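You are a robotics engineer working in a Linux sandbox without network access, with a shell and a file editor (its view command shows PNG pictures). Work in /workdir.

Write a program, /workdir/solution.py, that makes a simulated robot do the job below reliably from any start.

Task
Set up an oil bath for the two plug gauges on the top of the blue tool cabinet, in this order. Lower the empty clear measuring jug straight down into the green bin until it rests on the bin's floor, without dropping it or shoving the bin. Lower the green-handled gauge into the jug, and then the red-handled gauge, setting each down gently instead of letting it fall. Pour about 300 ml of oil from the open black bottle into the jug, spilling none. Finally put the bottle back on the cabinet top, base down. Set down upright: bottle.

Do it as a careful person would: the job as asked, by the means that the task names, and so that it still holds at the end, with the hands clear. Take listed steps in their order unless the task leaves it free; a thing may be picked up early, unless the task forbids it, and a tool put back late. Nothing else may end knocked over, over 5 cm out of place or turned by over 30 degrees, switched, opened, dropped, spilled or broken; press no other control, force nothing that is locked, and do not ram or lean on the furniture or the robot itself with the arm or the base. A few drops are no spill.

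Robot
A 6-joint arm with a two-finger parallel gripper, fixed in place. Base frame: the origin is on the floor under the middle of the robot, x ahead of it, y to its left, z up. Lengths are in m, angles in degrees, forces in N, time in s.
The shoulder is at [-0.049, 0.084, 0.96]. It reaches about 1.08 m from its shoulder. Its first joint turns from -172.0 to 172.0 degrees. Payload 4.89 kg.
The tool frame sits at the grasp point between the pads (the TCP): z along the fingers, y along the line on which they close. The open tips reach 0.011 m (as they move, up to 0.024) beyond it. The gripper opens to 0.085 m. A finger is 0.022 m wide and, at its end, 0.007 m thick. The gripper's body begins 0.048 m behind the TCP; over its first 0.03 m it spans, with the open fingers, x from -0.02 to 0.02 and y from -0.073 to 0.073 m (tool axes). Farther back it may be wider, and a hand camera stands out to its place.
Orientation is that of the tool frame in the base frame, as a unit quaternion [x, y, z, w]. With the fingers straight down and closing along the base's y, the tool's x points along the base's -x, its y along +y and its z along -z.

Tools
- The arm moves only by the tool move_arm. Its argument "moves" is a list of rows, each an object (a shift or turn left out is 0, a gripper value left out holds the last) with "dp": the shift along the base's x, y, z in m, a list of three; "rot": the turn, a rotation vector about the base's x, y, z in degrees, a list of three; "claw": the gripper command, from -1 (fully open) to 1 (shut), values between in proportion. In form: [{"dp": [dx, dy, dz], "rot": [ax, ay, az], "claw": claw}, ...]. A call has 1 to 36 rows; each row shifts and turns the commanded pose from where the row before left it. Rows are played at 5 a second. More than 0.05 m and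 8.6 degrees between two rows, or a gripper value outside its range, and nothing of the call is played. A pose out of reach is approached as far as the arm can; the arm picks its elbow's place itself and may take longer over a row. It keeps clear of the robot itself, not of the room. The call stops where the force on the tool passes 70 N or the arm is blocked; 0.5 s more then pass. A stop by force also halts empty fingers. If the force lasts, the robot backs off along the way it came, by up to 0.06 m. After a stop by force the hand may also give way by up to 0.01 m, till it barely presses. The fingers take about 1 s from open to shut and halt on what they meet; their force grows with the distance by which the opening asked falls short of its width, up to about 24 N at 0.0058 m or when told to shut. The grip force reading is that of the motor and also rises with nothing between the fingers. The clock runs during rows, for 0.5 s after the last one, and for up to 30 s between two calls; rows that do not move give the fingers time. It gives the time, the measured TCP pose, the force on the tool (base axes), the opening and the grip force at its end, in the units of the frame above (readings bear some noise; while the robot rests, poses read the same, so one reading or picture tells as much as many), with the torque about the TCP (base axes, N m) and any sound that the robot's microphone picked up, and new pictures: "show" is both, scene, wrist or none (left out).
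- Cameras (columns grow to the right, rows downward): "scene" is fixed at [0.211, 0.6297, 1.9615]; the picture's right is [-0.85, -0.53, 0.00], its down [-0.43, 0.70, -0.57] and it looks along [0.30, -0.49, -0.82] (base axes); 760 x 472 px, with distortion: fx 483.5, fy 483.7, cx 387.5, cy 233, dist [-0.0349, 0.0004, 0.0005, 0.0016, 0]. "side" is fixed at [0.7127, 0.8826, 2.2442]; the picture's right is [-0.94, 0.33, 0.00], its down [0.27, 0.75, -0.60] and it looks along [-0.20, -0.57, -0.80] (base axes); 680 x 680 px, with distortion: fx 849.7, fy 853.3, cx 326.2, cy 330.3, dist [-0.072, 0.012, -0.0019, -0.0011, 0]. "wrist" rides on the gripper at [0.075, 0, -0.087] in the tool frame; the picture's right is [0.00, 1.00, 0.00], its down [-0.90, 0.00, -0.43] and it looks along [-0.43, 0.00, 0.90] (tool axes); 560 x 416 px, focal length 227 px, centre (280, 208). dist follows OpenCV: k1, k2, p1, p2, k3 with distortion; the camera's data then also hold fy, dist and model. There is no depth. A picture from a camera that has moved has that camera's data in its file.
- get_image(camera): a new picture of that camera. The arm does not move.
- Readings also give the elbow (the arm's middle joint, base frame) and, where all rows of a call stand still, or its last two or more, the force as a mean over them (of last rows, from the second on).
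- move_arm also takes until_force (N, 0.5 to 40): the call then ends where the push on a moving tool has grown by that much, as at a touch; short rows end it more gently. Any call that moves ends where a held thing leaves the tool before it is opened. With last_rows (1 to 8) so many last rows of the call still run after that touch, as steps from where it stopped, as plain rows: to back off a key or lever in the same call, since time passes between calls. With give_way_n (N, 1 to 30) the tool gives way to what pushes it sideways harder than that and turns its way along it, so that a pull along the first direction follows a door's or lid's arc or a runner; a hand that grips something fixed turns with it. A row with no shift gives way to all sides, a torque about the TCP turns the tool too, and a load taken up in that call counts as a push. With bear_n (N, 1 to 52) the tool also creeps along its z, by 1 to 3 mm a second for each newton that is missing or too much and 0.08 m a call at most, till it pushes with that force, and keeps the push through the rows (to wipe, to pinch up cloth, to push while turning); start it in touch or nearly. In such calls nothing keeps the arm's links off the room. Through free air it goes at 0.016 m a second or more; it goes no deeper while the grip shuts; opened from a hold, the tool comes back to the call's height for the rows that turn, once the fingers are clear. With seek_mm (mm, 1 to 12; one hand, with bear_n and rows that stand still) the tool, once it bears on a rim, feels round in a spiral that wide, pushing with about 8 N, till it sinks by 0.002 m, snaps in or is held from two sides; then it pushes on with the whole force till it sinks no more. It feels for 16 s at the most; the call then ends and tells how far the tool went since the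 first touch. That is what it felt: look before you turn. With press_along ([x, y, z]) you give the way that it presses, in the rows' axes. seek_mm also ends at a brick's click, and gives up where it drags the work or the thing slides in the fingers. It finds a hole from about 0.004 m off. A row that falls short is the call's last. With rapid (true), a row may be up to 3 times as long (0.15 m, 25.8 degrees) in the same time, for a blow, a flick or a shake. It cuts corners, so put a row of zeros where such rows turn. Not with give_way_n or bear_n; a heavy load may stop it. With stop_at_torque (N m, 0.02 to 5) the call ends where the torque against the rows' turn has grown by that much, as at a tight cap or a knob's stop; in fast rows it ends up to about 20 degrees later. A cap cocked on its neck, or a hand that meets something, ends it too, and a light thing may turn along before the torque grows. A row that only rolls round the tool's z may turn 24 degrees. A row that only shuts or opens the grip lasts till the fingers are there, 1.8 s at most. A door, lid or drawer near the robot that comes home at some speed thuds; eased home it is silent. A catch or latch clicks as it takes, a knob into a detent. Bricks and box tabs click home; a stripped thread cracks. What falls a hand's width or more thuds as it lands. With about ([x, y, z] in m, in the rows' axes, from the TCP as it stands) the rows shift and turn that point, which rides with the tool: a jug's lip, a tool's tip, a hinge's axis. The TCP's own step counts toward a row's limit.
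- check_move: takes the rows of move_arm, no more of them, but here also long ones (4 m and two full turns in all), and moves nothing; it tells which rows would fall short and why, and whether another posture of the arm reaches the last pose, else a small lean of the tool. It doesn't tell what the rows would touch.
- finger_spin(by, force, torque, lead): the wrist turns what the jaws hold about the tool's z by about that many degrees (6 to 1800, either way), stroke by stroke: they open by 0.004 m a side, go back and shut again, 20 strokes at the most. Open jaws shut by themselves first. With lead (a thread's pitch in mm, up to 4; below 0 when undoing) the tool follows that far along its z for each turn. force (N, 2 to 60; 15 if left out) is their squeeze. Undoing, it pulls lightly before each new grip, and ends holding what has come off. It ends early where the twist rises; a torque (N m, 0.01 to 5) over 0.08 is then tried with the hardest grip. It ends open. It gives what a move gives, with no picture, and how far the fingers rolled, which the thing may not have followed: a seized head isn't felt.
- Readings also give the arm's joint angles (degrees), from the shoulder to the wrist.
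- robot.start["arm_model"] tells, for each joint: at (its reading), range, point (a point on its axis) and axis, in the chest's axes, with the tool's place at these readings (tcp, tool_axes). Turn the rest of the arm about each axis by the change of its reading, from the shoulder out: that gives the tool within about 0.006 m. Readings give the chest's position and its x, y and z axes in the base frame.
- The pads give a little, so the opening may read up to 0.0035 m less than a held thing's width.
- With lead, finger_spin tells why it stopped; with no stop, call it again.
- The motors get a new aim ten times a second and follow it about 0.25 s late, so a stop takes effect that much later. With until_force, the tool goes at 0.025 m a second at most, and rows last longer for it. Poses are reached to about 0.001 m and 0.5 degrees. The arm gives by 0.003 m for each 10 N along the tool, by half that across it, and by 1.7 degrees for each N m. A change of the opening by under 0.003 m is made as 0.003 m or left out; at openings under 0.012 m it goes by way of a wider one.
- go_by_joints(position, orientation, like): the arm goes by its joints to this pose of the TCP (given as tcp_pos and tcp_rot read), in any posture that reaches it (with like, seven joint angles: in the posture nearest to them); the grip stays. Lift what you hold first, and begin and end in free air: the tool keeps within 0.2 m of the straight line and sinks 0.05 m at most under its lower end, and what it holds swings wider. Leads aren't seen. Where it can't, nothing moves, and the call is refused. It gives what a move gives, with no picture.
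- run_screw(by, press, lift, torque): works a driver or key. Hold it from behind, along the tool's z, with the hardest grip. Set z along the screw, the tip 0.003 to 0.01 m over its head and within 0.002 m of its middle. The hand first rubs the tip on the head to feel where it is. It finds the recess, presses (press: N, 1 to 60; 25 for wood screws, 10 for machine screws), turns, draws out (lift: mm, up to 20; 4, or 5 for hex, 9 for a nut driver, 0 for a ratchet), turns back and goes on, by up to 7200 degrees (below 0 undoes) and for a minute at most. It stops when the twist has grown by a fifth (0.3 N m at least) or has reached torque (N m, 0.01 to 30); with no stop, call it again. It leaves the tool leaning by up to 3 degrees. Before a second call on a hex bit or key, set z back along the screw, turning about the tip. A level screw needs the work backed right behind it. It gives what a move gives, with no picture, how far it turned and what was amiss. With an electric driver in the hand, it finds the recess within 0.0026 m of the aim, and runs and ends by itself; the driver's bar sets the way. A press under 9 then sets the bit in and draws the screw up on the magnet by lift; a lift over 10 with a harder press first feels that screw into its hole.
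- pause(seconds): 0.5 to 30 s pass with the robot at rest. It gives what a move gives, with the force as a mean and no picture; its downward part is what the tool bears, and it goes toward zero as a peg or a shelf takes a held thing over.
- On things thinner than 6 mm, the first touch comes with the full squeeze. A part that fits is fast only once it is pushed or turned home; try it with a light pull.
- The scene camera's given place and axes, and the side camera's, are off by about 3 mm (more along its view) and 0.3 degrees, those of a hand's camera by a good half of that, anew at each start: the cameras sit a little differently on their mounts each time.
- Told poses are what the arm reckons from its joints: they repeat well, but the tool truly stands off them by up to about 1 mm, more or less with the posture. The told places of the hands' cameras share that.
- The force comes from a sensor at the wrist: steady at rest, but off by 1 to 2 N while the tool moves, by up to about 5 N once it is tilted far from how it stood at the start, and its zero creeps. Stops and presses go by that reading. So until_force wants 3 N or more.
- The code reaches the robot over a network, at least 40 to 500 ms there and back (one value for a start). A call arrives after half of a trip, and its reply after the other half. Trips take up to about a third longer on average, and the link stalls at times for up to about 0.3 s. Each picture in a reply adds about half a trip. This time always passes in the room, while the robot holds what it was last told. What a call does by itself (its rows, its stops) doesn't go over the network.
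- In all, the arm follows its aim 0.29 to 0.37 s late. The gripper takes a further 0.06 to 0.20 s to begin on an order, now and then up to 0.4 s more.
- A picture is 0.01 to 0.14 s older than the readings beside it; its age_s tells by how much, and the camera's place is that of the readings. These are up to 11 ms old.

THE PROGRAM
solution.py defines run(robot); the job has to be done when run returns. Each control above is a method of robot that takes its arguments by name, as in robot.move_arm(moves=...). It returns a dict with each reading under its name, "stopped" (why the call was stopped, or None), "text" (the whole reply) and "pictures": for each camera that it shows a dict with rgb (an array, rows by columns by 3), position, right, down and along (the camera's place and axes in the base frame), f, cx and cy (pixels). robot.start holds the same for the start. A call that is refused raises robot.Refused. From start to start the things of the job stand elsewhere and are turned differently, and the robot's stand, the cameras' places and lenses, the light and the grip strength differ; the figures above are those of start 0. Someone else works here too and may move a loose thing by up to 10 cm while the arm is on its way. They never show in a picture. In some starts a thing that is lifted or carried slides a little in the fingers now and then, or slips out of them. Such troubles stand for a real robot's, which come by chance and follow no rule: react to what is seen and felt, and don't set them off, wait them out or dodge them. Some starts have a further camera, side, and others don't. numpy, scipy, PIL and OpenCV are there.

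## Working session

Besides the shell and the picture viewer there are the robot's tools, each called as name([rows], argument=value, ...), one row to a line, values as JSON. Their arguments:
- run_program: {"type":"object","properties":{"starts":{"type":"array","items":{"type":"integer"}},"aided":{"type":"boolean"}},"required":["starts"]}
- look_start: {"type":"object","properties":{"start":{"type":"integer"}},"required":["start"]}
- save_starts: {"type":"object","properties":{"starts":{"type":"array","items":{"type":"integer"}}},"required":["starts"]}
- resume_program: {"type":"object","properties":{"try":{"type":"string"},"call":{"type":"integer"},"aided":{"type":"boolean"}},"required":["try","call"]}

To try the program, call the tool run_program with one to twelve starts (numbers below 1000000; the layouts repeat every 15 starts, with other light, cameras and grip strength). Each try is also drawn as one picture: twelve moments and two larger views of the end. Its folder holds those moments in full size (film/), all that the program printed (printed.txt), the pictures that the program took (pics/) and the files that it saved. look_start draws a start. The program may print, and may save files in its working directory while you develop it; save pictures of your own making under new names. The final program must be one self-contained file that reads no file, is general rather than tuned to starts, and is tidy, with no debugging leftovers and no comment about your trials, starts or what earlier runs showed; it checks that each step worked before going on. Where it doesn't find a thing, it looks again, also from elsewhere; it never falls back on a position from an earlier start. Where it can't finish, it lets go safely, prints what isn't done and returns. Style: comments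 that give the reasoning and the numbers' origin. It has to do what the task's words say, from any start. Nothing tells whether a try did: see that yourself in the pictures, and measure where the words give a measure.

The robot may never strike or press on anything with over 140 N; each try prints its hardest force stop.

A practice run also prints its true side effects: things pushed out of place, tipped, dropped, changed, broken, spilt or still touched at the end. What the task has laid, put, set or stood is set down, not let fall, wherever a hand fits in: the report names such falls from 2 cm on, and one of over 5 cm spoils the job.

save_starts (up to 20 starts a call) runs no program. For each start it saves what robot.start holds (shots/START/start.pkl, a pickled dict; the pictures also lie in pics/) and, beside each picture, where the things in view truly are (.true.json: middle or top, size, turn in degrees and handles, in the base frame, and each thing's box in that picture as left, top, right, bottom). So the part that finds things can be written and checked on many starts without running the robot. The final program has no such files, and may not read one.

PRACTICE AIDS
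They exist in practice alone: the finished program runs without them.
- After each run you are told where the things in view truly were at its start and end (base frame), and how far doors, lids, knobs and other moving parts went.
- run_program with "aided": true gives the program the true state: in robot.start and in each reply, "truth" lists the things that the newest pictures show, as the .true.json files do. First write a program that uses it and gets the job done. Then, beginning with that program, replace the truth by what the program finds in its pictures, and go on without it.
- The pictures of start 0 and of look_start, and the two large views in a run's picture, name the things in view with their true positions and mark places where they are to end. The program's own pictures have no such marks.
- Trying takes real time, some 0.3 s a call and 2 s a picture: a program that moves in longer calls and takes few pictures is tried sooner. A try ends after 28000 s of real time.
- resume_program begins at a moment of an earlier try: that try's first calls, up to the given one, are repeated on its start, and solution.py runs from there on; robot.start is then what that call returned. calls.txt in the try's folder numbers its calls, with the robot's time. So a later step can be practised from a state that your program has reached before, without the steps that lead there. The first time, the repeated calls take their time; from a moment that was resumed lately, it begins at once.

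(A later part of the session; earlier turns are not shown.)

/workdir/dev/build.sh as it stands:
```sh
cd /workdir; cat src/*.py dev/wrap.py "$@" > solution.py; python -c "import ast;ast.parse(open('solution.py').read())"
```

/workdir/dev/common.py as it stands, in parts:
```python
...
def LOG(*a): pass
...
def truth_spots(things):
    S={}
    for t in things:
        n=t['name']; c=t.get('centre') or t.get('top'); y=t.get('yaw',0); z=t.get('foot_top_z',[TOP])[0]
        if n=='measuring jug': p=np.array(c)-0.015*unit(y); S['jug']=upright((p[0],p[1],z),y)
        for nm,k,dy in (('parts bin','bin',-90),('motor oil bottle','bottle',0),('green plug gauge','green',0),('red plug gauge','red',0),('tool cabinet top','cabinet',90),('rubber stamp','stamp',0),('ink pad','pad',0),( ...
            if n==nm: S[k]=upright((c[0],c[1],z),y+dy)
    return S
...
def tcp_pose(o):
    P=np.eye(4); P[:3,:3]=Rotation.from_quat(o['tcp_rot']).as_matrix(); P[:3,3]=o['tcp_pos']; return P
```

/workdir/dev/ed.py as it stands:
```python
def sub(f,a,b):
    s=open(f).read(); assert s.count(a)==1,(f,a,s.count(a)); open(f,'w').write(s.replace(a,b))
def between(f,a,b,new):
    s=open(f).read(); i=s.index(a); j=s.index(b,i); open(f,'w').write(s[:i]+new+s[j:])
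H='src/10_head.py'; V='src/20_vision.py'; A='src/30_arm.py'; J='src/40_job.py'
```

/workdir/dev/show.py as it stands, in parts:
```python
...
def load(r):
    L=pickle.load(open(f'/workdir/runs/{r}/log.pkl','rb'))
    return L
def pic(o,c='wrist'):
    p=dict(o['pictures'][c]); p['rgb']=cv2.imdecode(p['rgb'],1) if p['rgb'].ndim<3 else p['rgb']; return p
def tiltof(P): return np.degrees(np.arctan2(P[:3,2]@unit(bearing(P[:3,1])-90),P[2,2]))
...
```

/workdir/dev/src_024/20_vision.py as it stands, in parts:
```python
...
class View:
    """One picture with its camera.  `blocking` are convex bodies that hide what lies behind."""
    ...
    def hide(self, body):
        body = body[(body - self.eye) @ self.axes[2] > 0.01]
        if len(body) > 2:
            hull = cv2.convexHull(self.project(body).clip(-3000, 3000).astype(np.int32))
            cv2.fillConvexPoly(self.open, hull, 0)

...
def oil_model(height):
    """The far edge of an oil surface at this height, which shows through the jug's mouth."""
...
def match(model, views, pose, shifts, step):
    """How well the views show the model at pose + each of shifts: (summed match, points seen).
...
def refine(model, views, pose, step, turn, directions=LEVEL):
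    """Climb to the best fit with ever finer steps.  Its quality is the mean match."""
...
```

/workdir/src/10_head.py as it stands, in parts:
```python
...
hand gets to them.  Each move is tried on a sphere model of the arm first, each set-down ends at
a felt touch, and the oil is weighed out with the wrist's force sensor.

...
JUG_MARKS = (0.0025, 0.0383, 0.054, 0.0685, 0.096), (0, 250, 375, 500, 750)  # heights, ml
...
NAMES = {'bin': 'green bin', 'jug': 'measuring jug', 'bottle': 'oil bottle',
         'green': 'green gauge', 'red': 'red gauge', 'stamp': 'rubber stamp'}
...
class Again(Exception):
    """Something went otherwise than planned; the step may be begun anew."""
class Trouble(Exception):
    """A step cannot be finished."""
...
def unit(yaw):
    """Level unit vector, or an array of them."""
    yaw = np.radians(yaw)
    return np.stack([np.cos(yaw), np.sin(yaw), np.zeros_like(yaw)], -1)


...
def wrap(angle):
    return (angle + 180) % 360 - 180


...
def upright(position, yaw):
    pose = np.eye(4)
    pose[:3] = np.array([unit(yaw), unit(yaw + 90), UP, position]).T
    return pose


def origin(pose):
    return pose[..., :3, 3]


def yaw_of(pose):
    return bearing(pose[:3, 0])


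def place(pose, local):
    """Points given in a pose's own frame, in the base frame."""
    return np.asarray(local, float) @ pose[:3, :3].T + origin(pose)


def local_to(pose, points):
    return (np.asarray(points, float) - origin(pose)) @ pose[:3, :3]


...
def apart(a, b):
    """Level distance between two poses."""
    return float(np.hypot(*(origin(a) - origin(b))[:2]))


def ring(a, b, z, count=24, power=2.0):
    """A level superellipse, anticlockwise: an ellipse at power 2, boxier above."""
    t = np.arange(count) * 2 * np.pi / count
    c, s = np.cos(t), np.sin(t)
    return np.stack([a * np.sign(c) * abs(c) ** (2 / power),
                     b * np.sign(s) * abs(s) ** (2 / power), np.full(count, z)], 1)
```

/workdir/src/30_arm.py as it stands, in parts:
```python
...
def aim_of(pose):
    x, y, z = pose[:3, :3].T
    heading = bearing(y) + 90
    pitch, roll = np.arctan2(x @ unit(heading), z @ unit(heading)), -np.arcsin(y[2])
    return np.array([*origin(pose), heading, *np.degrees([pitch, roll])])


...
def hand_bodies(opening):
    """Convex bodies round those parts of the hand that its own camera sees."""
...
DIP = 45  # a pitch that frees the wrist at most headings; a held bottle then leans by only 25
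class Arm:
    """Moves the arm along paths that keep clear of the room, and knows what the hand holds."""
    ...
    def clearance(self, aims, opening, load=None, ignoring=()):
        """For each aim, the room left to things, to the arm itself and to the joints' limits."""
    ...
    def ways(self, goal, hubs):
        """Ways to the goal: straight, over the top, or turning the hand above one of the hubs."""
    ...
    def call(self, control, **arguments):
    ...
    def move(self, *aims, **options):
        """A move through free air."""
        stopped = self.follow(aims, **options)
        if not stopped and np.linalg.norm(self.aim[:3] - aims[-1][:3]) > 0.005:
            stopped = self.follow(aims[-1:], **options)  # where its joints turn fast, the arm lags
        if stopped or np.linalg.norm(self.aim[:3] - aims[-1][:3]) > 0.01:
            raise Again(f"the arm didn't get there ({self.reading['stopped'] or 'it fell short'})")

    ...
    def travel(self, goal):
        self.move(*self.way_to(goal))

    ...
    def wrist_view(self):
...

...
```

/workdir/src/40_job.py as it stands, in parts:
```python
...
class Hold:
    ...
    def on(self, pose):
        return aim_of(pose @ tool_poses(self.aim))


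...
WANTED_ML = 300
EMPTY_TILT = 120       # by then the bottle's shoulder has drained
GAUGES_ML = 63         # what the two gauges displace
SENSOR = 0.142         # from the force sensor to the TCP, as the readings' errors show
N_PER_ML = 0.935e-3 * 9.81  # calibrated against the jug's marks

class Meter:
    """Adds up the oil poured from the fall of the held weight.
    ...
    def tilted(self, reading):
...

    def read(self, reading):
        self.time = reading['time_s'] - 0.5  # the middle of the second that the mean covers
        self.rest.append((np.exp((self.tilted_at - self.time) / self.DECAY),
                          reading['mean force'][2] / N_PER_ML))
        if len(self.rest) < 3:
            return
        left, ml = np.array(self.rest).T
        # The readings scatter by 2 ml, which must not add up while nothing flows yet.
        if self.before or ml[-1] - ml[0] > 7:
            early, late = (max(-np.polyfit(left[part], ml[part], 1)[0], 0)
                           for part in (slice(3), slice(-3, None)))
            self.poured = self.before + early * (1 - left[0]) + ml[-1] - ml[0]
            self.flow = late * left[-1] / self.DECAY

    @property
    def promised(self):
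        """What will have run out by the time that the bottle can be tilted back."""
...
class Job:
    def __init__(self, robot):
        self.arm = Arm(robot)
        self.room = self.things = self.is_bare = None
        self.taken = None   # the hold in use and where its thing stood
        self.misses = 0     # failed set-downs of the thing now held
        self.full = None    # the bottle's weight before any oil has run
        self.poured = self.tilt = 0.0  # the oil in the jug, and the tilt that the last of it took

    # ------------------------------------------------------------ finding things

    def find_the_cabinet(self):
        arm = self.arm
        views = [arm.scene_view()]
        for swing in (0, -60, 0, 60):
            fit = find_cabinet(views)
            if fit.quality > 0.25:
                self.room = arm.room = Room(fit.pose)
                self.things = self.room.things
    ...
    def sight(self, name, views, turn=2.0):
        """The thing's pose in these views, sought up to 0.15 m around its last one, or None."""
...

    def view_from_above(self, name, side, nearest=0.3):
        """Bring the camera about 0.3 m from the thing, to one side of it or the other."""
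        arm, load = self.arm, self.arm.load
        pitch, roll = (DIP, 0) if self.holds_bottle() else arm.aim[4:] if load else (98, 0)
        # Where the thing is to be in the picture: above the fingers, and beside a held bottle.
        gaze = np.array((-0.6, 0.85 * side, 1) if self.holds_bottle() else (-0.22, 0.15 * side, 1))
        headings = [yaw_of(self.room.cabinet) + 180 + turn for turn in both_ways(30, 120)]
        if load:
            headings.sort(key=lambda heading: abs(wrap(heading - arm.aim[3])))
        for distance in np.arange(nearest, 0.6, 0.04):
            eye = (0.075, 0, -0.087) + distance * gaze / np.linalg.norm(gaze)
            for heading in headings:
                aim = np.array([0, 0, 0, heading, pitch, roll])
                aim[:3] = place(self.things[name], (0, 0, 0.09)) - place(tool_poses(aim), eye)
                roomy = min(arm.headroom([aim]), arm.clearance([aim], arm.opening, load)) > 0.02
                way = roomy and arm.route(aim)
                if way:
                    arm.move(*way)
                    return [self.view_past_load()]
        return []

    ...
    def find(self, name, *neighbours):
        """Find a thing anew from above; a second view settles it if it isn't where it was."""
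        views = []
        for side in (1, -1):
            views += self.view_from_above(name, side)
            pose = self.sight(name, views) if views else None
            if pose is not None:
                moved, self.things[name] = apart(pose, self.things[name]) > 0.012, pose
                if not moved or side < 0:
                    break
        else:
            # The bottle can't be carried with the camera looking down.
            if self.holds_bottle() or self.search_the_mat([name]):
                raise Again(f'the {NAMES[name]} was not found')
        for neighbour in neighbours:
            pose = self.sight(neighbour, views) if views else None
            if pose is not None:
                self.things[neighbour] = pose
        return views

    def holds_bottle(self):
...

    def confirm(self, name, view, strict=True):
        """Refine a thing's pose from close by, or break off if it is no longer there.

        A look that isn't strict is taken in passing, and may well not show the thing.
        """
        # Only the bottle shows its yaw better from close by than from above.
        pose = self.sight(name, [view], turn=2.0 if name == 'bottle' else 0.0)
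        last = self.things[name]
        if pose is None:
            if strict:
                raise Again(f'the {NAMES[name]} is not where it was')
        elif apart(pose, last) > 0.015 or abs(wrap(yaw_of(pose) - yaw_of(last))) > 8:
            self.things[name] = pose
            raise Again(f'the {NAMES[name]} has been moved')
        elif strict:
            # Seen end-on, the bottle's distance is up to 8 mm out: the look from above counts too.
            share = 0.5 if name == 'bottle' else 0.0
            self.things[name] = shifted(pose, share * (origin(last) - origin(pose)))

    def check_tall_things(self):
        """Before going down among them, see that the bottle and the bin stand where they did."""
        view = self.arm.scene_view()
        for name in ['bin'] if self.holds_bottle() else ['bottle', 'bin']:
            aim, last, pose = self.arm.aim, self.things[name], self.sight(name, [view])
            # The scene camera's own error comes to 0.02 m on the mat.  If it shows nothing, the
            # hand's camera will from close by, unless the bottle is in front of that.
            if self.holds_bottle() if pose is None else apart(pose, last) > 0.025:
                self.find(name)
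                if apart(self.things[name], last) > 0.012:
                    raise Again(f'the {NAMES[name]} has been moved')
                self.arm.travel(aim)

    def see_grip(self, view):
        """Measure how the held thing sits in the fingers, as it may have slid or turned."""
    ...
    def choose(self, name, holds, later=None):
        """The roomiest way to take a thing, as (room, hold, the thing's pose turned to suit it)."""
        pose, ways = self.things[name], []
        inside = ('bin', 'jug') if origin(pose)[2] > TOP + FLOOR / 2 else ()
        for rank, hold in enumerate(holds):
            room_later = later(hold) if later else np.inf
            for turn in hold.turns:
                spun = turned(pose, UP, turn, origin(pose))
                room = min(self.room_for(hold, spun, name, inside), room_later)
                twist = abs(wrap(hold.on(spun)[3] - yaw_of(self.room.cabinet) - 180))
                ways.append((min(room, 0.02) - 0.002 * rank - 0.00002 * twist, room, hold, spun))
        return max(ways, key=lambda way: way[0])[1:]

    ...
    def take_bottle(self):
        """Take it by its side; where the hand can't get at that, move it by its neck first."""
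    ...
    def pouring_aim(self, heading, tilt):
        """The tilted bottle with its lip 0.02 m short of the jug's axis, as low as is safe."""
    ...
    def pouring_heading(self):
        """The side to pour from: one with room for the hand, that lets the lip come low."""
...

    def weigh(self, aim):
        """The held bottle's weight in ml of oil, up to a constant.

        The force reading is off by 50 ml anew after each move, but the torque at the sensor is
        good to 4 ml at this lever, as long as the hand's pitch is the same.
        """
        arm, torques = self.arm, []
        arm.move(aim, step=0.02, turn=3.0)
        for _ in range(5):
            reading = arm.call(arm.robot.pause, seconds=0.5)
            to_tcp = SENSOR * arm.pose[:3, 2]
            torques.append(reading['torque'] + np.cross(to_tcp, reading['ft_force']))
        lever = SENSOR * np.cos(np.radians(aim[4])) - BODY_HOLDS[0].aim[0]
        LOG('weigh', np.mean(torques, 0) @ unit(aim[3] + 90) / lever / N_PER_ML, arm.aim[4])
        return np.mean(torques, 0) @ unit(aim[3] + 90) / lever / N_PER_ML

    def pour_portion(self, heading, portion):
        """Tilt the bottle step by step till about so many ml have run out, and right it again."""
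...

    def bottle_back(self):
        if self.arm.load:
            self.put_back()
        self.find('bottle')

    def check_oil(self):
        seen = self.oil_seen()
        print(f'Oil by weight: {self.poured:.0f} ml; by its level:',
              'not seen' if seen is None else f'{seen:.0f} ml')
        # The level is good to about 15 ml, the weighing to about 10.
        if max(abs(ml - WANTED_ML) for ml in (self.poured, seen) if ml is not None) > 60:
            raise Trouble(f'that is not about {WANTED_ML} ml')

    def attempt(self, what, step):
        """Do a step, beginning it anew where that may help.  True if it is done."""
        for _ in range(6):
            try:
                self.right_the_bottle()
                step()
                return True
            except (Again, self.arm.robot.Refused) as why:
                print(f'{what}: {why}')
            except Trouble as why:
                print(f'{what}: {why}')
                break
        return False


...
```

```bash
cd /workdir/dev; cat > t56.py <<'EOF'
from show import *
r=sys.argv[1]; t0,t1=map(float,sys.argv[2:4]); L=load(r); cur=[]; head=''
for k,a in L:
    if k in('log','start') or 'time_s' not in a[1]: continue
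    o=a[1]
    if not t0<o['time_s']<t1: continue
    if k=='pause': cur.append(o['mean force'][2]/N_PER_ML)
    elif k=='move_arm':
        if cur: print(head,*['%.0f'%(c-cur[0]) for c in cur[1:]])
        cur=[]; head='%.0f p%.0f:'%(o['time_s'],aim_of(tcp_pose(o))[4])
EOF
python t56.py 026_start138 0 760 | head -42; echo; python t56.py 026_start141 0 900 | tail -22
```

```text
359 p20: -1 -2 0 -2
395 p67: 4 12 12
402 p71: -2 -7 -2
409 p75: 1 4 1
416 p79: -3 -3 -2
423 p83: -1 2 5
430 p87: -3 -1 0
438 p91: 2 2 8
445 p95: -1 0 -1
452 p99: 11 19 22
459 p103: 19 33 39 50
467 p105: 12 21 25
474 p93:
485 p20: -2 -3 -2 -1
523 p96: 4 7 8
530 p99: 4 -1 2
537 p101: 1 2 1
544 p103: -2 -1 0
551 p106: 11 20 23
558 p108: 16 17 24
564 p110: 4 14 21
572 p97:
582 p20: 0 2 4 3
620 p103: 1 2 10
627 p104: 4 3 5
634 p91:
645 p20: -2 -3 -2 -3
682 p97: 0 3 10
689 p97: 0 -2 -3
696 p98: 1 -3 -5
703 p100: 2 3 2
710 p101: -1 1 1
716 p102: -2 -4 -3
723 p103: 7 8 4
730 p104: 1 3 1
738 p92:

691 p102: -10 -12 -13
697 p103: 2 3 3
703 p104: -1 -1 2
709 p105: -2 -7 -3
715 p106: -1 2 -2
721 p107: -3 -7 -5
726 p108: 0 1 3
732 p109: 0 1 2
738 p110: 5 3 8
744 p98:
754 p20: 2 8 3 3
770 p103: -3 -5 -9
776 p104: 3 3 3
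782 p105: -5 -2 -2
788 p106: 0 2 0
794 p107: 3 0 1
800 p108: -3 -7 -4
805 p109: -7 -14 -11
811 p110: -2 -8 -10
817 p112: 3 4 13
823 p99:
833 p20: -2 -4 0 2
```

```bash
cd /workdir/dev; python - <<'EOF'
from show import *
R=[]
for r in sorted(os.listdir('../runs')):
    if r[:3] not in ('023','024','026'): continue
    L=load(r); W=[]; g=[]; lv=[]; t=0; M=0; m=None
    for k,a in L:
        if k not in('log','start'): t=a[1].get('time_s',t)
        if k!='log': continue
        if a[0]=='meter': m=a
        if a[0]=='weigh':
            W.append((t,a[1]))
            if m: M+=m[2]+1.1*m[3]; m=None
        if a[0]=='grip' and W: g.append(tiltof(a[2])-tiltof(a[4]))
        if a[0]=='level': lv.append((np.interp(a[1],*JUG_MARKS)-GAUGES_ML,a[2]))
    if len(lv)==2: R.append((np.median(g[-3:]),r[4:],W[0][1]-W[-1][1],M,lv[0][0],lv[1][0],min(lv[0][1],lv[1][1]),W[-1][0]-W[0][0]))
for g,r,w,M,a,b,q,t in sorted(R): print('%s g%.0f W%.0f M%.0f L%.0f/%.0f q%.2f t%.0f  L-W %+.0f'%(r,g,w,M,a,b,q,t,(a+b)/2-w))
EOF
```

```text
start132 g-11 W297 M319 L338/316 q0.31 t167  L-W +30
start109 g-10 W299 M302 L325/334 q0.28 t174  L-W +30
start114 g-10 W306 M383 L385/385 q0.43 t472  L-W +79
start102 g-9 W301 M318 L329/316 q0.31 t151  L-W +22
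start23 g-8 W289 M312 L284/296 q0.27 t154  L-W +1
start101 g-8 W326 M293 L342/346 q0.35 t167  L-W +18
start24 g-7 W312 M269 L325/321 q0.30 t144  L-W +11
start20 g-7 W321 M346 L325/321 q0.32 t146  L-W +1
start131 g-7 W295 M269 L300/304 q0.28 t141  L-W +7
start113 g-7 W281 M358 L325/329 q0.36 t233  L-W +46
start133 g-7 W301 M320 L312/329 q0.40 t303  L-W +19
start134 g-6 W299 M250 L292/280 q0.31 t144  L-W -13
start112 g-6 W301 M314 L342/334 q0.28 t145  L-W +36
start18 g-6 W328 M312 L351/338 q0.47 t150  L-W +17
start104 g-6 W284 M320 L316/296 q0.31 t151  L-W +22
start19 g-6 W285 M290 L284/288 q0.32 t150  L-W +1
start108 g-5 W298 M349 L321/316 q0.45 t172  L-W +21
start16 g-4 W314 M265 L308/308 q0.29 t139  L-W -6
start138 g-4 W304 M502 L346/334 q0.33 t728  L-W +36
start103 g-3 W291 M370 L288/300 q0.34 t265  L-W +4
start21 g-2 W294 M290 L312/296 q0.43 t140  L-W +10
start111 g-2 W293 M293 L304/296 q0.40 t156  L-W +8
start135 g-2 W298 M301 L292/316 q0.39 t222  L-W +6
start141 g-2 W289 M397 L288/296 q0.33 t558  L-W +4
start25 g-2 W319 M324 L342/321 q0.41 t177  L-W +12
start15 g-2 W327 M313 L321/321 q0.47 t146  L-W -6
start105 g-1 W319 M311 L329/329 q0.44 t160  L-W +10
start107 g-1 W318 M288 L321/300 q0.31 t148  L-W -8
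start100 g-1 W320 M294 L316/316 q0.41 t160  L-W -4
start29 g-1 W312 M285 L308/304 q0.30 t167  L-W -6
start130 g-1 W308 M298 L300/304 q0.43 t222  L-W -5
start22 g-1 W326 M325 L325/329 q0.30 t170  L-W +1
start17 g-1 W307 M271 L312/292 q0.31 t168  L-W -5
start110 g-1 W292 M301 L292/300 q0.32 t156  L-W +4
start106 g0 W298 M319 L304/321 q0.28 t262  L-W +15
```

```bash
cd /workdir; python - <<'EOF'
import sys; sys.path.insert(0,'dev')
from ed import *
between(J,"    def weigh(self, aim):","    def bottle_back(self):",
'''    def pour_portion(self, portion):
        """Tilt the bottle step by step till about so many ml have run out, and right it again."""
        arm, meter, heading = self.arm, Meter(), self.pouring_heading()

        def tilt_to(*tilts, turn=3.0):
            arm.move(*[self.pouring_aim(heading, tilt) for tilt in tilts], turn=turn, step=0.02)

        arm.travel(self.pouring_aim(heading, 0))
        self.check_tall_things()
        tilt_to(15, 30, DRY_TILT)
        self.see_grip(arm.wrist_view())
        # It takes up where the last portion ended, less what a turn in the fingers can hide.
        tilt = max(self.tilt - 3, DRY_TILT)
        tilt_to(*np.linspace(DRY_TILT, tilt, 5))
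        meter.tilted(arm.reading)
        try:
            while True:
                while len(meter.rest) < 4 or (meter.flow > 4.5 and meter.promised < portion):
                    meter.read(arm.call(arm.robot.pause, seconds=0.5))
                LOG('meter', tilt, meter.poured, meter.flow, len(meter.rest))
                # Each degree lets out about 21 ml: it ends within half of the least step.
                if meter.promised >= portion - 12:
                    break
                most = 4 if portion > 150 else 2.5  # which keeps the stream thin
                further = tilt + np.clip((portion - meter.promised) / 21, 1.2, most)
                aim = self.pouring_aim(heading, further)
                if further > EMPTY_TILT or arm.clearance([aim], arm.opening, arm.load) < Arm.TIGHT:
                    break
                tilt = further
                tilt_to(tilt)
                meter.tilted(arm.reading)
        finally:
            self.tilt, self.poured = max(tilt, self.tilt), self.poured + meter.promised
            if arm.load:
                # A quick tilt back cuts the stream; the lip stays over the jug for the last drops.
                tilt_to(tilt - 12, turn=6)
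                arm.call(arm.robot.pause, seconds=2)
                tilt_to(*np.linspace(tilt - 12, 20, 6)[1:])

    def oil_seen(self):
        """The oil in the jug by its level, in ml, or None if the level doesn't show."""
        # Slanting views from opposite sides, so that an error in the jug's place cancels.
        views = self.view_from_above('jug', 0.75) + self.view_from_above('jug', -0.75)
        jug = self.sight('jug', views) if views else None
        if jug is None:
            return None
        heights, levels = np.arange(0.01, 0.09, 0.0005), []
        for view in views:
            totals, seen = np.array([match(oil_model(height), [view], jug, np.zeros((1, 3)), 0.001)
                                     for height in heights])[..., 0].T
            quality = totals / np.maximum(seen, 20)
            LOG('level', heights[quality.argmax()], quality.max(), self.poured, jug)
            if quality.max() > 0.2:
                levels.append(heights[quality.argmax()])
        return np.interp(np.mean(levels), *JUG_MARKS) - GAUGES_ML if levels else None

    def pour(self):
        """Pour in portions, and read the jug's level after each."""
        self.take_bottle()
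        for _ in range(6):
            seen = self.oil_seen() if self.tilt else None
            # The level is good to about 10 ml, but the meter's count guards against a false edge.
            if seen is not None and abs(seen - self.poured) < 90:
                self.poured = seen
            LOG('poured', self.poured)
            missing = WANTED_ML - self.poured
            if missing < 22:  # about the least that can be poured at a time
                return
            if self.tilt > EMPTY_TILT - 4:
                raise Trouble(f'the bottle held only {self.poured:.0f} ml')
            self.find('jug', 'bin')
            # The meter errs by up to a fifth, so a large amount is left short, to be made up after.
            # Some 10 ml more run out while the bottle is being righted.
            self.pour_portion(missing - 10 if missing < 120 else 0.72 * missing)
        raise Again(f'only {self.poured:.0f} ml have run out')

''')
between(J,"    def check_oil(self):","    def attempt(",
'''    def check_oil(self):
        """With the hand empty, the camera gets closer to the jug for a last look."""
        seen = self.oil_seen()
        print(f'Oil poured: {self.poured:.0f} ml; seen at the end:',
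              'no level' if seen is None else f'{seen:.0f} ml')
        if seen is None or abs(seen - WANTED_ML) > 50:
            raise Trouble(f'about {WANTED_ML} ml are not seen in the jug')

''')
sub(J,"        self.full = None    # the bottle's weight before any oil has run\n","")
sub(J,"SENSOR = 0.142         # from the force sensor to the TCP, as the readings' errors show\n","")
sub(J,"EMPTY_TILT = 120 ","DRY_TILT = 44          # up to here even a full bottle doesn't run\nEMPTY_TILT = 120 ")
sub(J,"""        # The readings scatter by 2 ml, which must not add up while nothing flows yet.
        if self.before or ml[-1] - ml[0] > 7:""","""        # The readings wander by 3 ml, which must not add up while nothing flows yet.
        if self.before > 25 or ml[-1] - ml[0] > 7:""")
sub(J,"""            self.flow = late * left[-1] / self.DECAY
""","""            self.flow = late * left[-1] / self.DECAY
        else:
            self.poured, self.flow = self.before, 0.0
""")
between(J,"    def view_from_above(self","        headings = [",
'''    def view_from_above(self, name, aside):
        """Look at the thing from 0.3 m or more, with the tangent `aside` to it sideways."""
        arm, load = self.arm, self.arm.load
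        pitch, roll = (DIP, 0) if self.holds_bottle() else arm.aim[4:] if load else (98, 0)
        # Where the thing is to be in the picture: above the fingers, and beside a held bottle.
        gaze = (-0.6, np.copysign(0.85, aside), 1) if self.holds_bottle() else (-0.22, aside, 1)
''')
sub(J,"np.arange(nearest, 0.6, 0.04)","np.arange(0.3, 0.6, 0.04)")
sub(J,"distance * gaze / np.linalg.norm(gaze)","distance / np.linalg.norm(gaze) * np.array(gaze)")
sub(J,"""        for side in (1, -1):
            views += self.view_from_above(name, side)
""","""        for aside in (0.15, -0.15):
            views += self.view_from_above(name, aside)
""")
sub(J,"if not moved or side < 0:","if not moved or aside < 0:")
sub(H,"and the oil is weighed out with the wrist's force sensor.","and the oil is metered by the wrist's force sensor and by its level in the jug.")
EOF
cat > dev/t57.py <<'EOF'
# bottle: from above, from close by, and both together, against the truth
from show import *
E=[]
for r in sys.argv[1:]:
    L=load(r); T={}; cam=np.zeros(3); hist=[]
    for k,a in L:
        if k=='start': continue
        if k!='log':
            T.update(truth_spots(a[1].get('truth') or []))
            if 'tcp_rot' in a[1]: rd=a[1]
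            if k=='get_image': img=(a[0]['camera'],a[1])
            if k=='move_arm' and a[0]['moves'][0].get('claw')==1 and hist and hist[-1][0]==id(img[1]):
                P=hist[-1][2]
                if aim_of(P)[4]<30:
                    above=[h for h in hist if aim_of(h[2])[4]>95][-1]; t=hist[-1][4]
                    j=refine(bottle_lines,[above[1],hist[-1][1]],hist[-1][3],.003,2).pose
                    e=[(*(local_to(upright(origin(t),aim_of(P)[3]),origin(p))[:2]*1e3),(yaw_of(p)-yaw_of(t)+90)%180-90) for p in (above[3],hist[-1][3],j)]
                    E.append(np.ravel(e))
                hist=[]
        elif a[0]=='camera': cam=a[1]
        elif a[0]=='sight' and a[1]=='bottle' and img[0]=='wrist':
            P=tcp_pose(rd); p=pic(img[1]); p['position']=p['position']-P[:3,:3]@cam
            f=a[3] if a[3]['total']>1.05*a[2]['total'] else a[2]
            hist.append((id(img[1]),View(p,[place(P,b) for b in hand_bodies(rd['opening'])]),P,f['pose'],T['bottle']))
E=np.array(E); print(np.round(E,1)); print(np.round(E.mean(0),1),np.round(E.std(0),1),np.round(abs(E).max(0),1),sep='\n')
EOF
cd dev; python t57.py $(ls ../runs | grep -E '^02[35]')
```

```text
[[-1.3 -2.5 -1.7  5.3 -0.7 -1.7 -0.6 -2.2 -1.9]
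 [-0.2 -1.4 -0.1  7.   0.6  0.9 -0.5 -1.3 -0.6]
 [ 0.2  0.8  0.   4.7 -1.1  0.5  1.3 -0.3  0.5]
 [-1.5 -0.7 -0.5  5.9 -0.1  0.7  0.3  0.1 -0.3]
 [ 1.3  1.1  2.2  2.4  0.8  0.2  2.   0.9  0.7]
 [ 1.8 -0.2  0.3  5.3  0.6  0.8  2.   0.1  0.8]
 [-0.9  0.6 -0.5  2.3  0.4  1.7  1.8  0.4  1.7]
 [-1.   0.   0.8  5.1  0.6  2.2 -0.7  0.2  2. ]
 [ 0.1  0.1 -1.5  5.5  0.6 -0.3  1.   0.1 -1.8]
 [ 0.3 -0.2  3.4  4.9 -0.   1.2  2.5  0.1  1.9]
 [ 0.  -2.1 -0.8  6.2 -0.6  1.2  0.1 -1.2 -0. ]
 [ 0.4 -1.  -0.9  5.7  0.2 -1.4  0.4 -1.  -1.2]
 [ 0.  -2.2  0.5  4.5  1.2  2.2  0.1 -0.7 -1.2]
 [-0.  -2.3 -1.7  2.   1.   1.3  0.4 -0.5 -0.4]
 [ 2.  -0.9 -1.2  7.1 -0.4 -0.7  3.1 -0.8 -1.4]
 [ 1.7 -0.5 -1.9  7.7  0.2  2.1  3.  -1.2 -0.1]
 [ 2.  -0.   4.   4.6 -0.4  1.5  3.  -0.4  1. ]]
[ 0.3 -0.7  0.   5.1  0.2  0.8  1.1 -0.4 -0. ]
[1.1 1.1 1.7 1.6 0.6 1.2 1.3 0.8 1.2]
[2.  2.5 4.  7.7 1.2 2.2 3.1 2.2 2. ]
```

```bash
cd /workdir; python - <<'EOF'
import sys; sys.path.insert(0,'dev')
from ed import *
between(J,"        if pose is None:\n            if strict:","    def check_tall_things",
'''        if pose is not None and apart(pose, last) < 0.015 and abs(angle_between(pose, last)) < 15:
            if strict and name == 'bottle':
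                # Seen end-on, its distance is up to 8 mm out, so the look from above counts too.
                pose = refine(bottle_lines, [view, *self.from_above], pose, 0.003, 2.0).pose
            self.things[name] = pose if strict else last
        elif strict or pose is not None:
            # Once looks from above have twice borne out the old place, it is this view that errs.
            self.alarms.append(last)
            if sum(apart(last, alarm) < 0.01 for alarm in self.alarms) <= 2:
                self.things[name] = last if pose is None else pose
                raise Again(f'the {NAMES[name]} is not where it was')

'''.replace("abs(angle_between(pose, last)) < 15","twist(pose, last) < 15"))
sub(H,"def ring(a, b",'''def twist(a, b):
    """How far the yaws of two poses differ."""
    return abs(wrap(yaw_of(a) - yaw_of(b)))


def ring(a, b''')
sub(J,"""                twist = abs(wrap(hold.on(spun)[3] - yaw_of(self.room.cabinet) - 180))
                ways.append((min(room, 0.02) - 0.002 * rank - 0.00002 * twist, room, hold, spun))
""","""                swing = abs(wrap(hold.on(spun)[3] - yaw_of(self.room.cabinet) - 180))
                ways.append((min(room, 0.02) - 0.002 * rank - 0.00002 * swing, room, hold, spun))
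""")
sub(J,"""                self.things[neighbour] = pose
        return views
""","""                self.things[neighbour] = pose
        self.from_above = views
""")
between(J,"        self.taken = None ","\n    # ------------------------------------------------------------ finding",
"""        self.from_above = []  # the views in which a thing was last found
        self.alarms = []      # places at which a thing seemed to be missing
        self.taken = None     # the hold in use and where its thing stood
        self.misses = 0       # failed set-downs of the thing now held
        self.poured = 0.0     # the oil in the jug
        self.tilt = 0.0       # the bottle's steepest tilt so far
""")
EOF
awk 'length>100 {print FILENAME":"FNR": "$0}' src/*.py | cut -c5-; bash dev/build.sh; cat > dev/t55.py <<'EOF'
from show import *
for r in sys.argv[1:]:
    L=load(r); out=[]; ms=[]; on=False
    for k,a in L:
        if k!='log': continue
        if a[0]=='meter': ms.append(a); on=True; continue
        if ms: out.append('[%s]'%' '.join('%.0f:%.0f'%(m[1],m[2]+1.1*m[3]) for m in ms if m[2]>0 or m is ms[-1])[-60:]); ms=[]; out.append('g%.0f'%g)
        if a[0]=='grip': g=tiltof(a[2])-tiltof(a[4])
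        if a[0]=='level': out.append('L%.0f(%.2f)'%(np.interp(a[1],*JUG_MARKS)-GAUGES_ML,a[2]))
    print(r[4:],*out)
EOF
```

```text
(no output)
```

run_program(starts=[114,137,138,141,134,132], aided=true)

```text
start 114: the program ran to its end; ended at 477 s after 267 calls; force stops 0; side effects: none; picture: runs/027_start114/film.png
truly, at the start (base frame, m): measuring jug middle [0.535, 0.306, 1.032], turned -90.0 degrees; parts bin middle [0.693, -0.107, 1.022], turned 87.0 degrees; green plug gauge middle [0.802, 0.232, 1.008], turned 51.0 degrees; red plug gauge middle [0.773, 0.357, 1.008], turned -1.0 degrees; motor oil bottle middle [0.486, 0.159, 1.071], turned -161.0 degrees; tool cabinet top top [0.618, 0.07, 0.96], turned -90.0 degrees; box of panel pins middle [0.462, -0.491, 1.398], turned -85.0 degrees
truly, at the end (base frame, m): measuring jug middle [0.691, -0.107, 1.036], turned 175.0 degrees; parts bin middle [0.693, -0.107, 1.022], turned 87.0 degrees; green plug gauge middle [0.705, -0.086, 1.016], turned 135.0 degrees; red plug gauge middle [0.703, -0.129, 1.016], turned -94.0 degrees; motor oil bottle middle [0.487, 0.16, 1.071], turned -161.0 degrees; tool cabinet top top [0.618, 0.07, 0.96], turned -90.0 degrees; lid middle [0.78, 0.077, 0.971], turned -90.0 degrees; ink pad middle [0.68, 0.137, 0.968], turned -90.0 degrees; rubber stamp middle [0.68, 0.277, 0.999], turned -90.0 degrees; top tool cabinet drawer middle [0.516, 0.07, 0.863], slid to 0.0 (shut 0.0, open 0.375)
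truly, parts that move: top tool cabinet drawer slides from 0 (shut) to 375 (open) mm: 0 at the start, 0 to 0 on the way, 0 at the end; second tool cabinet drawer slides from 0 (shut) to 375 (open) mm: 0 at the start, 0 to 0 on the way, 0 at the end; third tool cabinet drawer slides from 0 (shut) to 375 (open) mm: 0 at the start, 0 to 0 on the way, 0 at the end
Oil poured: 314 ml; seen at the end: 308 ml
Done.

start 137: the program ran to its end; ended at 698 s after 341 calls; force stops 0; side effects: none; picture: runs/027_start137/film.png
truly, at the start (base frame, m): measuring jug middle [0.531, 0.264, 1.032], turned 99.0 degrees; parts bin middle [0.651, -0.133, 1.022], turned 98.0 degrees; green plug gauge middle [0.804, 0.262, 1.008], turned 69.0 degrees; red plug gauge middle [0.853, 0.323, 1.008], turned 64.0 degrees; motor oil bottle middle [0.555, 0.09, 1.071], turned 134.0 degrees; tool cabinet top top [0.668, 0.07, 0.96], turned -90.0 degrees
truly, at the end (base frame, m): measuring jug middle [0.65, -0.131, 1.036], turned 9.0 degrees; parts bin middle [0.651, -0.133, 1.022], turned 98.0 degrees; green plug gauge middle [0.64, -0.155, 1.016], turned -12.0 degrees; red plug gauge middle [0.631, -0.11, 1.016], turned 165.0 degrees; motor oil bottle middle [0.547, 0.192, 1.071], turned 154.0 degrees; tool cabinet top top [0.668, 0.07, 0.96], turned -90.0 degrees; ink pad middle [0.73, 0.072, 0.968], turned -90.0 degrees; rubber stamp middle [0.73, 0.212, 0.999], turned -90.0 degrees; lid middle [0.83, 0.012, 0.971], turned -90.0 degrees; top tool cabinet drawer middle [0.566, 0.07, 0.863], slid to 0.0 (shut 0.0, open 0.375)
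truly, parts that move: top tool cabinet drawer slides from 0 (shut) to 375 (open) mm: 0 at the start, 0 to 0 on the way, 0 at the end; second tool cabinet drawer slides from 0 (shut) to 375 (open) mm: 0 at the start, 0 to 0 on the way, 0 at the end; third tool cabinet drawer slides from 0 (shut) to 375 (open) mm: 0 at the start, 0 to 0 on the way, 0 at the end
Oil poured: 278 ml; seen at the end: 272 ml
Done.

start 138: the program ran to its end; ended at 626 s after 299 calls; force stops 0; side effects: none; picture: runs/027_start138/film.png
truly, at the start (base frame, m): measuring jug middle [0.486, 0.288, 1.032], turned -117.0 degrees; parts bin middle [0.593, -0.15, 1.022], turned -90.0 degrees; green plug gauge middle [0.727, 0.318, 1.008], turned -45.0 degrees; red plug gauge middle [0.755, 0.228, 1.008], turned 148.0 degrees; motor oil bottle middle [0.652, -0.03, 1.071], turned 1.0 degrees; tool cabinet top top [0.618, 0.07, 0.96], turned -90.0 degrees
truly, at the end (base frame, m): measuring jug middle [0.591, -0.149, 1.036], turned -180.0 degrees; parts bin middle [0.593, -0.15, 1.022], turned -90.0 degrees; green plug gauge middle [0.598, -0.125, 1.016], turned 75.0 degrees; red plug gauge middle [0.618, -0.165, 1.016], turned 100.0 degrees; motor oil bottle middle [0.572, 0.071, 1.071], turned -91.0 degrees; tool cabinet top top [0.618, 0.07, 0.96], turned -90.0 degrees; ink pad middle [0.703, 0.11, 0.968], turned -90.0 degrees; lid middle [0.803, 0.05, 0.971], turned -90.0 degrees; rubber stamp middle [0.703, 0.25, 0.999], turned -90.0 degrees; top tool cabinet drawer middle [0.516, 0.07, 0.863], slid to 0.0 (shut 0.0, open 0.375)
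truly, parts that move: top tool cabinet drawer slides from 0 (shut) to 375 (open) mm: 0 at the start, 0 to 0 on the way, 0 at the end; second tool cabinet drawer slides from 0 (shut) to 375 (open) mm: 0 at the start, 0 to 0 on the way, 0 at the end; third tool cabinet drawer slides from 0 (shut) to 375 (open) mm: 0 at the start, 0 to 0 on the way, 0 at the end
Oil poured: 379 ml; seen at the end: 387 ml
checking the oil: about 300 ml are not seen in the jug
Not done: checking the oil

start 141: the program ran to its end; ended at 498 s after 273 calls; force stops 0; side effects: none; picture: runs/027_start141/film.png
truly, at the start (base frame, m): measuring jug middle [0.496, 0.264, 1.032], turned -175.0 degrees; parts bin middle [0.687, -0.19, 1.022], turned 118.0 degrees; green plug gauge middle [0.803, 0.188, 1.008], turned 131.0 degrees; red plug gauge middle [0.76, 0.083, 1.008], turned 53.0 degrees; motor oil bottle middle [0.468, -0.089, 1.071], turned -41.0 degrees; tool cabinet top top [0.618, 0.02, 0.96], turned -90.0 degrees; ink pad middle [0.623, 0.06, 0.968], turned -90.0 degrees
truly, at the end (base frame, m): measuring jug middle [0.683, -0.189, 1.036], turned 28.0 degrees; parts bin middle [0.687, -0.19, 1.022], turned 118.0 degrees; green plug gauge middle [0.681, -0.212, 1.016], turned 74.0 degrees; red plug gauge middle [0.655, -0.174, 1.016], turned 177.0 degrees; motor oil bottle middle [0.472, -0.093, 1.071], turned -41.0 degrees; tool cabinet top top [0.618, 0.02, 0.96], turned -90.0 degrees; lid middle [0.723, 0.0, 0.971], turned -90.0 degrees; ink pad middle [0.623, 0.06, 0.968], turned -90.0 degrees; rubber stamp middle [0.623, 0.2, 0.999], turned -90.0 degrees; top tool cabinet drawer middle [0.516, 0.02, 0.863], slid to 0.0 (shut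 0.0, open 0.375)
truly, parts that move: top tool cabinet drawer slides from 0 (shut) to 375 (open) mm: 0 at the start, 0 to 0 on the way, 0 at the end; second tool cabinet drawer slides from 0 (shut) to 375 (open) mm: 0 at the start, 0 to 0 on the way, 0 at the end; third tool cabinet drawer slides from 0 (shut) to 375 (open) mm: 0 at the start, 0 to 0 on the way, 0 at the end
Oil poured: 329 ml; seen at the end: 334 ml
Done.

start 134: the program ran to its end; ended at 477 s after 282 calls; force stops 0; side effects: none; picture: runs/027_start134/film.png
truly, at the start (base frame, m): measuring jug middle [0.173, 0.535, 1.032], turned 135.0 degrees; parts bin middle [0.535, 0.427, 1.022], turned -43.0 degrees; green plug gauge middle [0.447, 0.741, 1.008], turned 45.0 degrees; red plug gauge middle [0.52, 0.702, 1.008], turned -117.0 degrees; motor oil bottle middle [0.336, 0.463, 1.071], turned -46.0 degrees; tool cabinet top top [0.423, 0.522, 0.96], turned -45.0 degrees
truly, at the end (base frame, m): measuring jug middle [0.539, 0.425, 1.036], turned -131.0 degrees; parts bin middle [0.535, 0.427, 1.022], turned -43.0 degrees; green plug gauge middle [0.529, 0.451, 1.016], turned 139.0 degrees; red plug gauge middle [0.567, 0.42, 1.016], turned 166.0 degrees; motor oil bottle middle [0.337, 0.461, 1.071], turned -46.0 degrees; tool cabinet top top [0.423, 0.522, 0.96], turned -45.0 degrees; ink pad middle [0.456, 0.612, 0.968], turned -45.0 degrees; rubber stamp middle [0.358, 0.711, 0.999], turned -45.0 degrees; lid middle [0.57, 0.641, 0.971], turned -45.0 degrees; top tool cabinet drawer middle [0.35, 0.45, 0.863], slid to 0.0 (shut 0.0, open 0.375)
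truly, parts that move: top tool cabinet drawer slides from 0 (shut) to 375 (open) mm: 0 at the start, 0 to 0 on the way, 0 at the end; second tool cabinet drawer slides from 0 (shut) to 375 (open) mm: 0 at the start, 0 to 0 on the way, 0 at the end; third tool cabinet drawer slides from 0 (shut) to 375 (open) mm: 0 at the start, 0 to 0 on the way, 0 at the end
Oil poured: 298 ml; seen at the end: 288 ml
Done.

start 132: the program ran to its end; ended at 454 s after 276 calls; force stops 0; side effects: none; picture: runs/027_start132/film.png
truly, at the start (base frame, m): measuring jug middle [0.466, 0.281, 1.032], turned 3.0 degrees; parts bin middle [0.472, -0.13, 1.022], turned 94.0 degrees; green plug gauge middle [0.584, 0.385, 1.008], turned -71.0 degrees; red plug gauge middle [0.705, 0.366, 1.008], turned 177.0 degrees; motor oil bottle middle [0.431, 0.04, 1.071], turned 60.0 degrees; tool cabinet top top [0.568, 0.07, 0.96], turned -90.0 degrees
truly, at the end (base frame, m): measuring jug middle [0.473, -0.129, 1.036], turned 4.0 degrees; parts bin middle [0.472, -0.13, 1.022], turned 94.0 degrees; green plug gauge middle [0.457, -0.104, 1.016], turned 22.0 degrees; red plug gauge middle [0.453, -0.15, 1.016], turned 72.0 degrees; motor oil bottle middle [0.43, 0.038, 1.071], turned 60.0 degrees; tool cabinet top top [0.568, 0.07, 0.96], turned -90.0 degrees; ink pad middle [0.658, 0.11, 0.968], turned -90.0 degrees; rubber stamp middle [0.658, 0.25, 0.999], turned -90.0 degrees; top tool cabinet drawer middle [0.466, 0.07, 0.863], slid to 0.0 (shut 0.0, open 0.375); lid middle [0.758, 0.05, 0.971], turned -90.0 degrees
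truly, parts that move: top tool cabinet drawer slides from 0 (shut) to 375 (open) mm: 0 at the start, 0 to 0 on the way, 0 at the end; second tool cabinet drawer slides from 0 (shut) to 375 (open) mm: 0 at the start, 0 to 0 on the way, 0 at the end; third tool cabinet drawer slides from 0 (shut) to 375 (open) mm: 0 at the start, 0 to 0 on the way, 0 at the end
Oil poured: 290 ml; seen at the end: 284 ml
Done.
```

```bash
cd /workdir/dev; python t55.py $(ls ../runs | grep '^027'); python t56.py 027_start138 0 900 | tail -22
```

```text
start114 [68:22 72:22 76:81 80:159 83:213] g-1 L224(0.30) L208(0.30) [85:39 86:95] g-2 L325(0.35) L304(0.44) L308(0.31) L308(0.45)
start132 [76:66 80:129 84:205] g-1 L256(0.33) L256(0.34) [86:19 87:43] g0 L288(0.31) L292(0.37) L288(0.25) L280(0.45)
start134 [64:12 68:12 72:12 76:12 80:12 84:56 88:132 92:208] g0 L220(0.30) L216(0.31) [91:37 93:71] g-2 L308(0.39) L288(0.33) L296(0.32) L280(0.44)
start137 [80:26 84:114 88:175 90:228] g0 L248(0.48) L240(0.47) [91:52] g0 L276(0.50) L268(0.50) [91:13] g0 L284(0.48) L272(0.48) L276(0.29) L268(0.49)
start138 [4:15 68:15 72:15 76:15 80:15 84:45 88:61 92:82 96:158 99:207] g0 L171(0.28) L178(0.48) [96:139] g-13 L377(0.49) L381(0.48) L390(0.40) L385(0.48)
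start141 [0:14 64:14 68:14 72:14 76:14 80:14 84:14 88:68 92:158 95:207] g-1 L212(0.48) L197(0.46) [92:16 94:58 96:58 97:79] g-4 L338(0.47) L321(0.46) L325(0.43) L342(0.44)
384 p64: -4 -4 0
392 p68: -3 -1 1
399 p72: 0 3 2
406 p76: 4 8 8
413 p80: -1 -3 -8
420 p84: 1 3 4
427 p88: 2 4 3
434 p92: 3 -1 1
441 p96: -3 -4 -2
448 p100: -1 -1 0
456 p104: 3 13 15
463 p108: 4 10 7
470 p112: 5 7 13
477 p116: 21 32 43
484 p119: 15 22 27
491 p107:
548 p129: 40 60 77
556 p117:
```

```bash
cd /workdir/dev; cat > t58.py <<'EOF'
from show import *
for r in sys.argv[1:]:
    L=load(r); out=[]; last=None; tl=None; prev=None
    for k,a in L:
        if k in('log','start'): continue
        o=a[1]
        for x in o.get('truth') or []:
            if x['name']=='motor oil bottle': tl=x.get('tilt',0)
        if 'tcp_rot' not in o or not .05<o['opening']<.062 or o['grip_force']<8: continue
        P=tcp_pose(o); p=aim_of(P)[4]
        if k=='move_arm' and (p<30 and prev is None or p>60):
            prev=1; out.append('%.0f:%+.0f(%.2f)'%(p,tl-(p-20),np.dot(o['torque'],unit(aim_of(P)[3]+90)))); gf=o['grip_force']
    print(r[4:],gf,*(out[:2]+out[5:-1:1])[:22])
EOF
python t58.py $(ls ../runs | grep '^027') 023_start23 023_start24 023_start20
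```

```text
start114 26.4 20:-0(0.10) 64:-0(-0.16) 77:-1(-0.11) 81:-1(-0.15) 85:-1(-0.15) 89:-1(-0.11) 93:-1(-0.07) 97:-2(-0.11) 101:-1(-0.10) 104:-2(-0.09) 92:-2(-0.11) 68:-2(-0.16) 102:-2(-0.09) 104:-2(-0.10) 106:-2(-0.15) 108:-2(-0.05)
start132 31.5 20:-0(-0.06) 63:-1(0.04) 77:-0(-0.07) 81:+0(0.04) 85:-0(-0.12) 89:-0(-0.16) 93:-0(-0.01) 97:+0(-0.03) 101:-0(-0.07) 105:+0(-0.09) 93:-0(-0.02) 63:-0(0.00) 101:-0(-0.13) 103:+0(-0.08) 105:+0(-0.18) 106:+0(-0.06) 107:+0(-0.05)
start134 20.8 20:+0(0.01) 65:+0(0.09) 76:-1(-0.03) 80:-1(-0.07) 84:-1(-0.08) 88:-11(-0.14) 92:-10(-0.15) 96:-10(-0.24) 100:-10(-0.19) 104:-10(-0.24) 108:-10(-0.23) 112:-11(-0.29) 100:-10(-0.22) 72:-10(0.05) 111:-10(-0.26) 113:-10(-0.29) 115:-10(-0.27)
start137 41.7 20:-0(0.03) 64:+0(0.00) 76:+0(-0.14) 80:-0(-0.13) 84:+0(-0.17) 88:-0(-0.17) 92:+0(-0.21) 96:-0(-0.24) 100:+0(-0.16) 104:-0(-0.14) 108:+0(-0.10) 110:+0(-0.15) 98:+0(-0.03) 63:+0(-0.01) 107:-0(-0.17) 109:-0(-0.17) 111:-0(-0.16) 99:-0(-0.17) 64:+1(0.03) 108:+1(-0.19) 109:+1(-0.22) 111:+0(-0.20)
start138 23.2 20:+0(-0.27) 63:-0(-0.11) 76:-0(-0.04) 80:-1(-0.12) 84:-14(-0.05) 88:-14(-0.08) 92:-13(-0.12) 96:-14(-0.11) 100:-14(-0.11) 104:-14(-0.10) 108:-14(-0.16) 112:-14(-0.14) 116:-14(-0.15) 119:-14(-0.15) 107:-14(-0.08) 76:-14(-0.05) 129:-14(-0.19)
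start141 32.7 20:-0(-0.23) 65:-2(-0.00) 81:-8(-0.02) 85:-8(0.01) 89:-8(-0.04) 93:-8(-0.09) 97:-8(-0.10) 101:-8(-0.10) 105:-8(-0.06) 109:-8(-0.01) 113:-8(-0.02) 116:-8(-0.02) 104:-8(0.12) 70:-8(0.00) 115:-8(0.06) 118:-8(0.06) 119:-8(0.10) 121:-8(0.10)
start23 32.7 20:-0(-0.52) 65:-2(0.21) 84:-7(0.13) 88:-7(0.11) 92:-7(0.10) 96:-7(0.05) 100:-7(-0.13) 104:-7(0.01) 108:-7(0.07) 112:-7(0.04) 116:-7(-0.00) 117:-7(0.04) 105:-7(0.02) 71:-7(0.17) 112:-7(0.02) 114:-7(0.05) 117:-7(-0.03) 119:-7(0.07) 121:-7(0.07)
start24 29.2 20:+0(-0.00) 66:-1(-0.00) 76:-7(0.02) 80:-7(0.08) 84:-7(0.13) 88:-7(-0.03) 92:-7(0.06) 96:-7(0.12) 100:-7(0.04) 104:-7(0.05) 108:-7(0.14) 110:-7(0.13) 98:-7(0.13) 64:-7(-0.06) 108:-7(0.13) 110:-7(0.12) 113:-7(0.23)
start20 26.9 20:-0(-0.03) 68:-5(0.24) 80:-5(0.06) 84:-5(-0.00) 88:-5(-0.05) 92:-5(-0.08) 96:-5(-0.06) 100:-5(-0.10) 104:-5(-0.13) 108:-5(-0.13) 112:-5(-0.11) 100:-5(-0.02) 68:-6(0.12) 107:-5(-0.10) 109:-5(-0.10) 112:-5(-0.10) 115:-6(-0.13) 117:-5(-0.11) 118:-5(-0.08)
```

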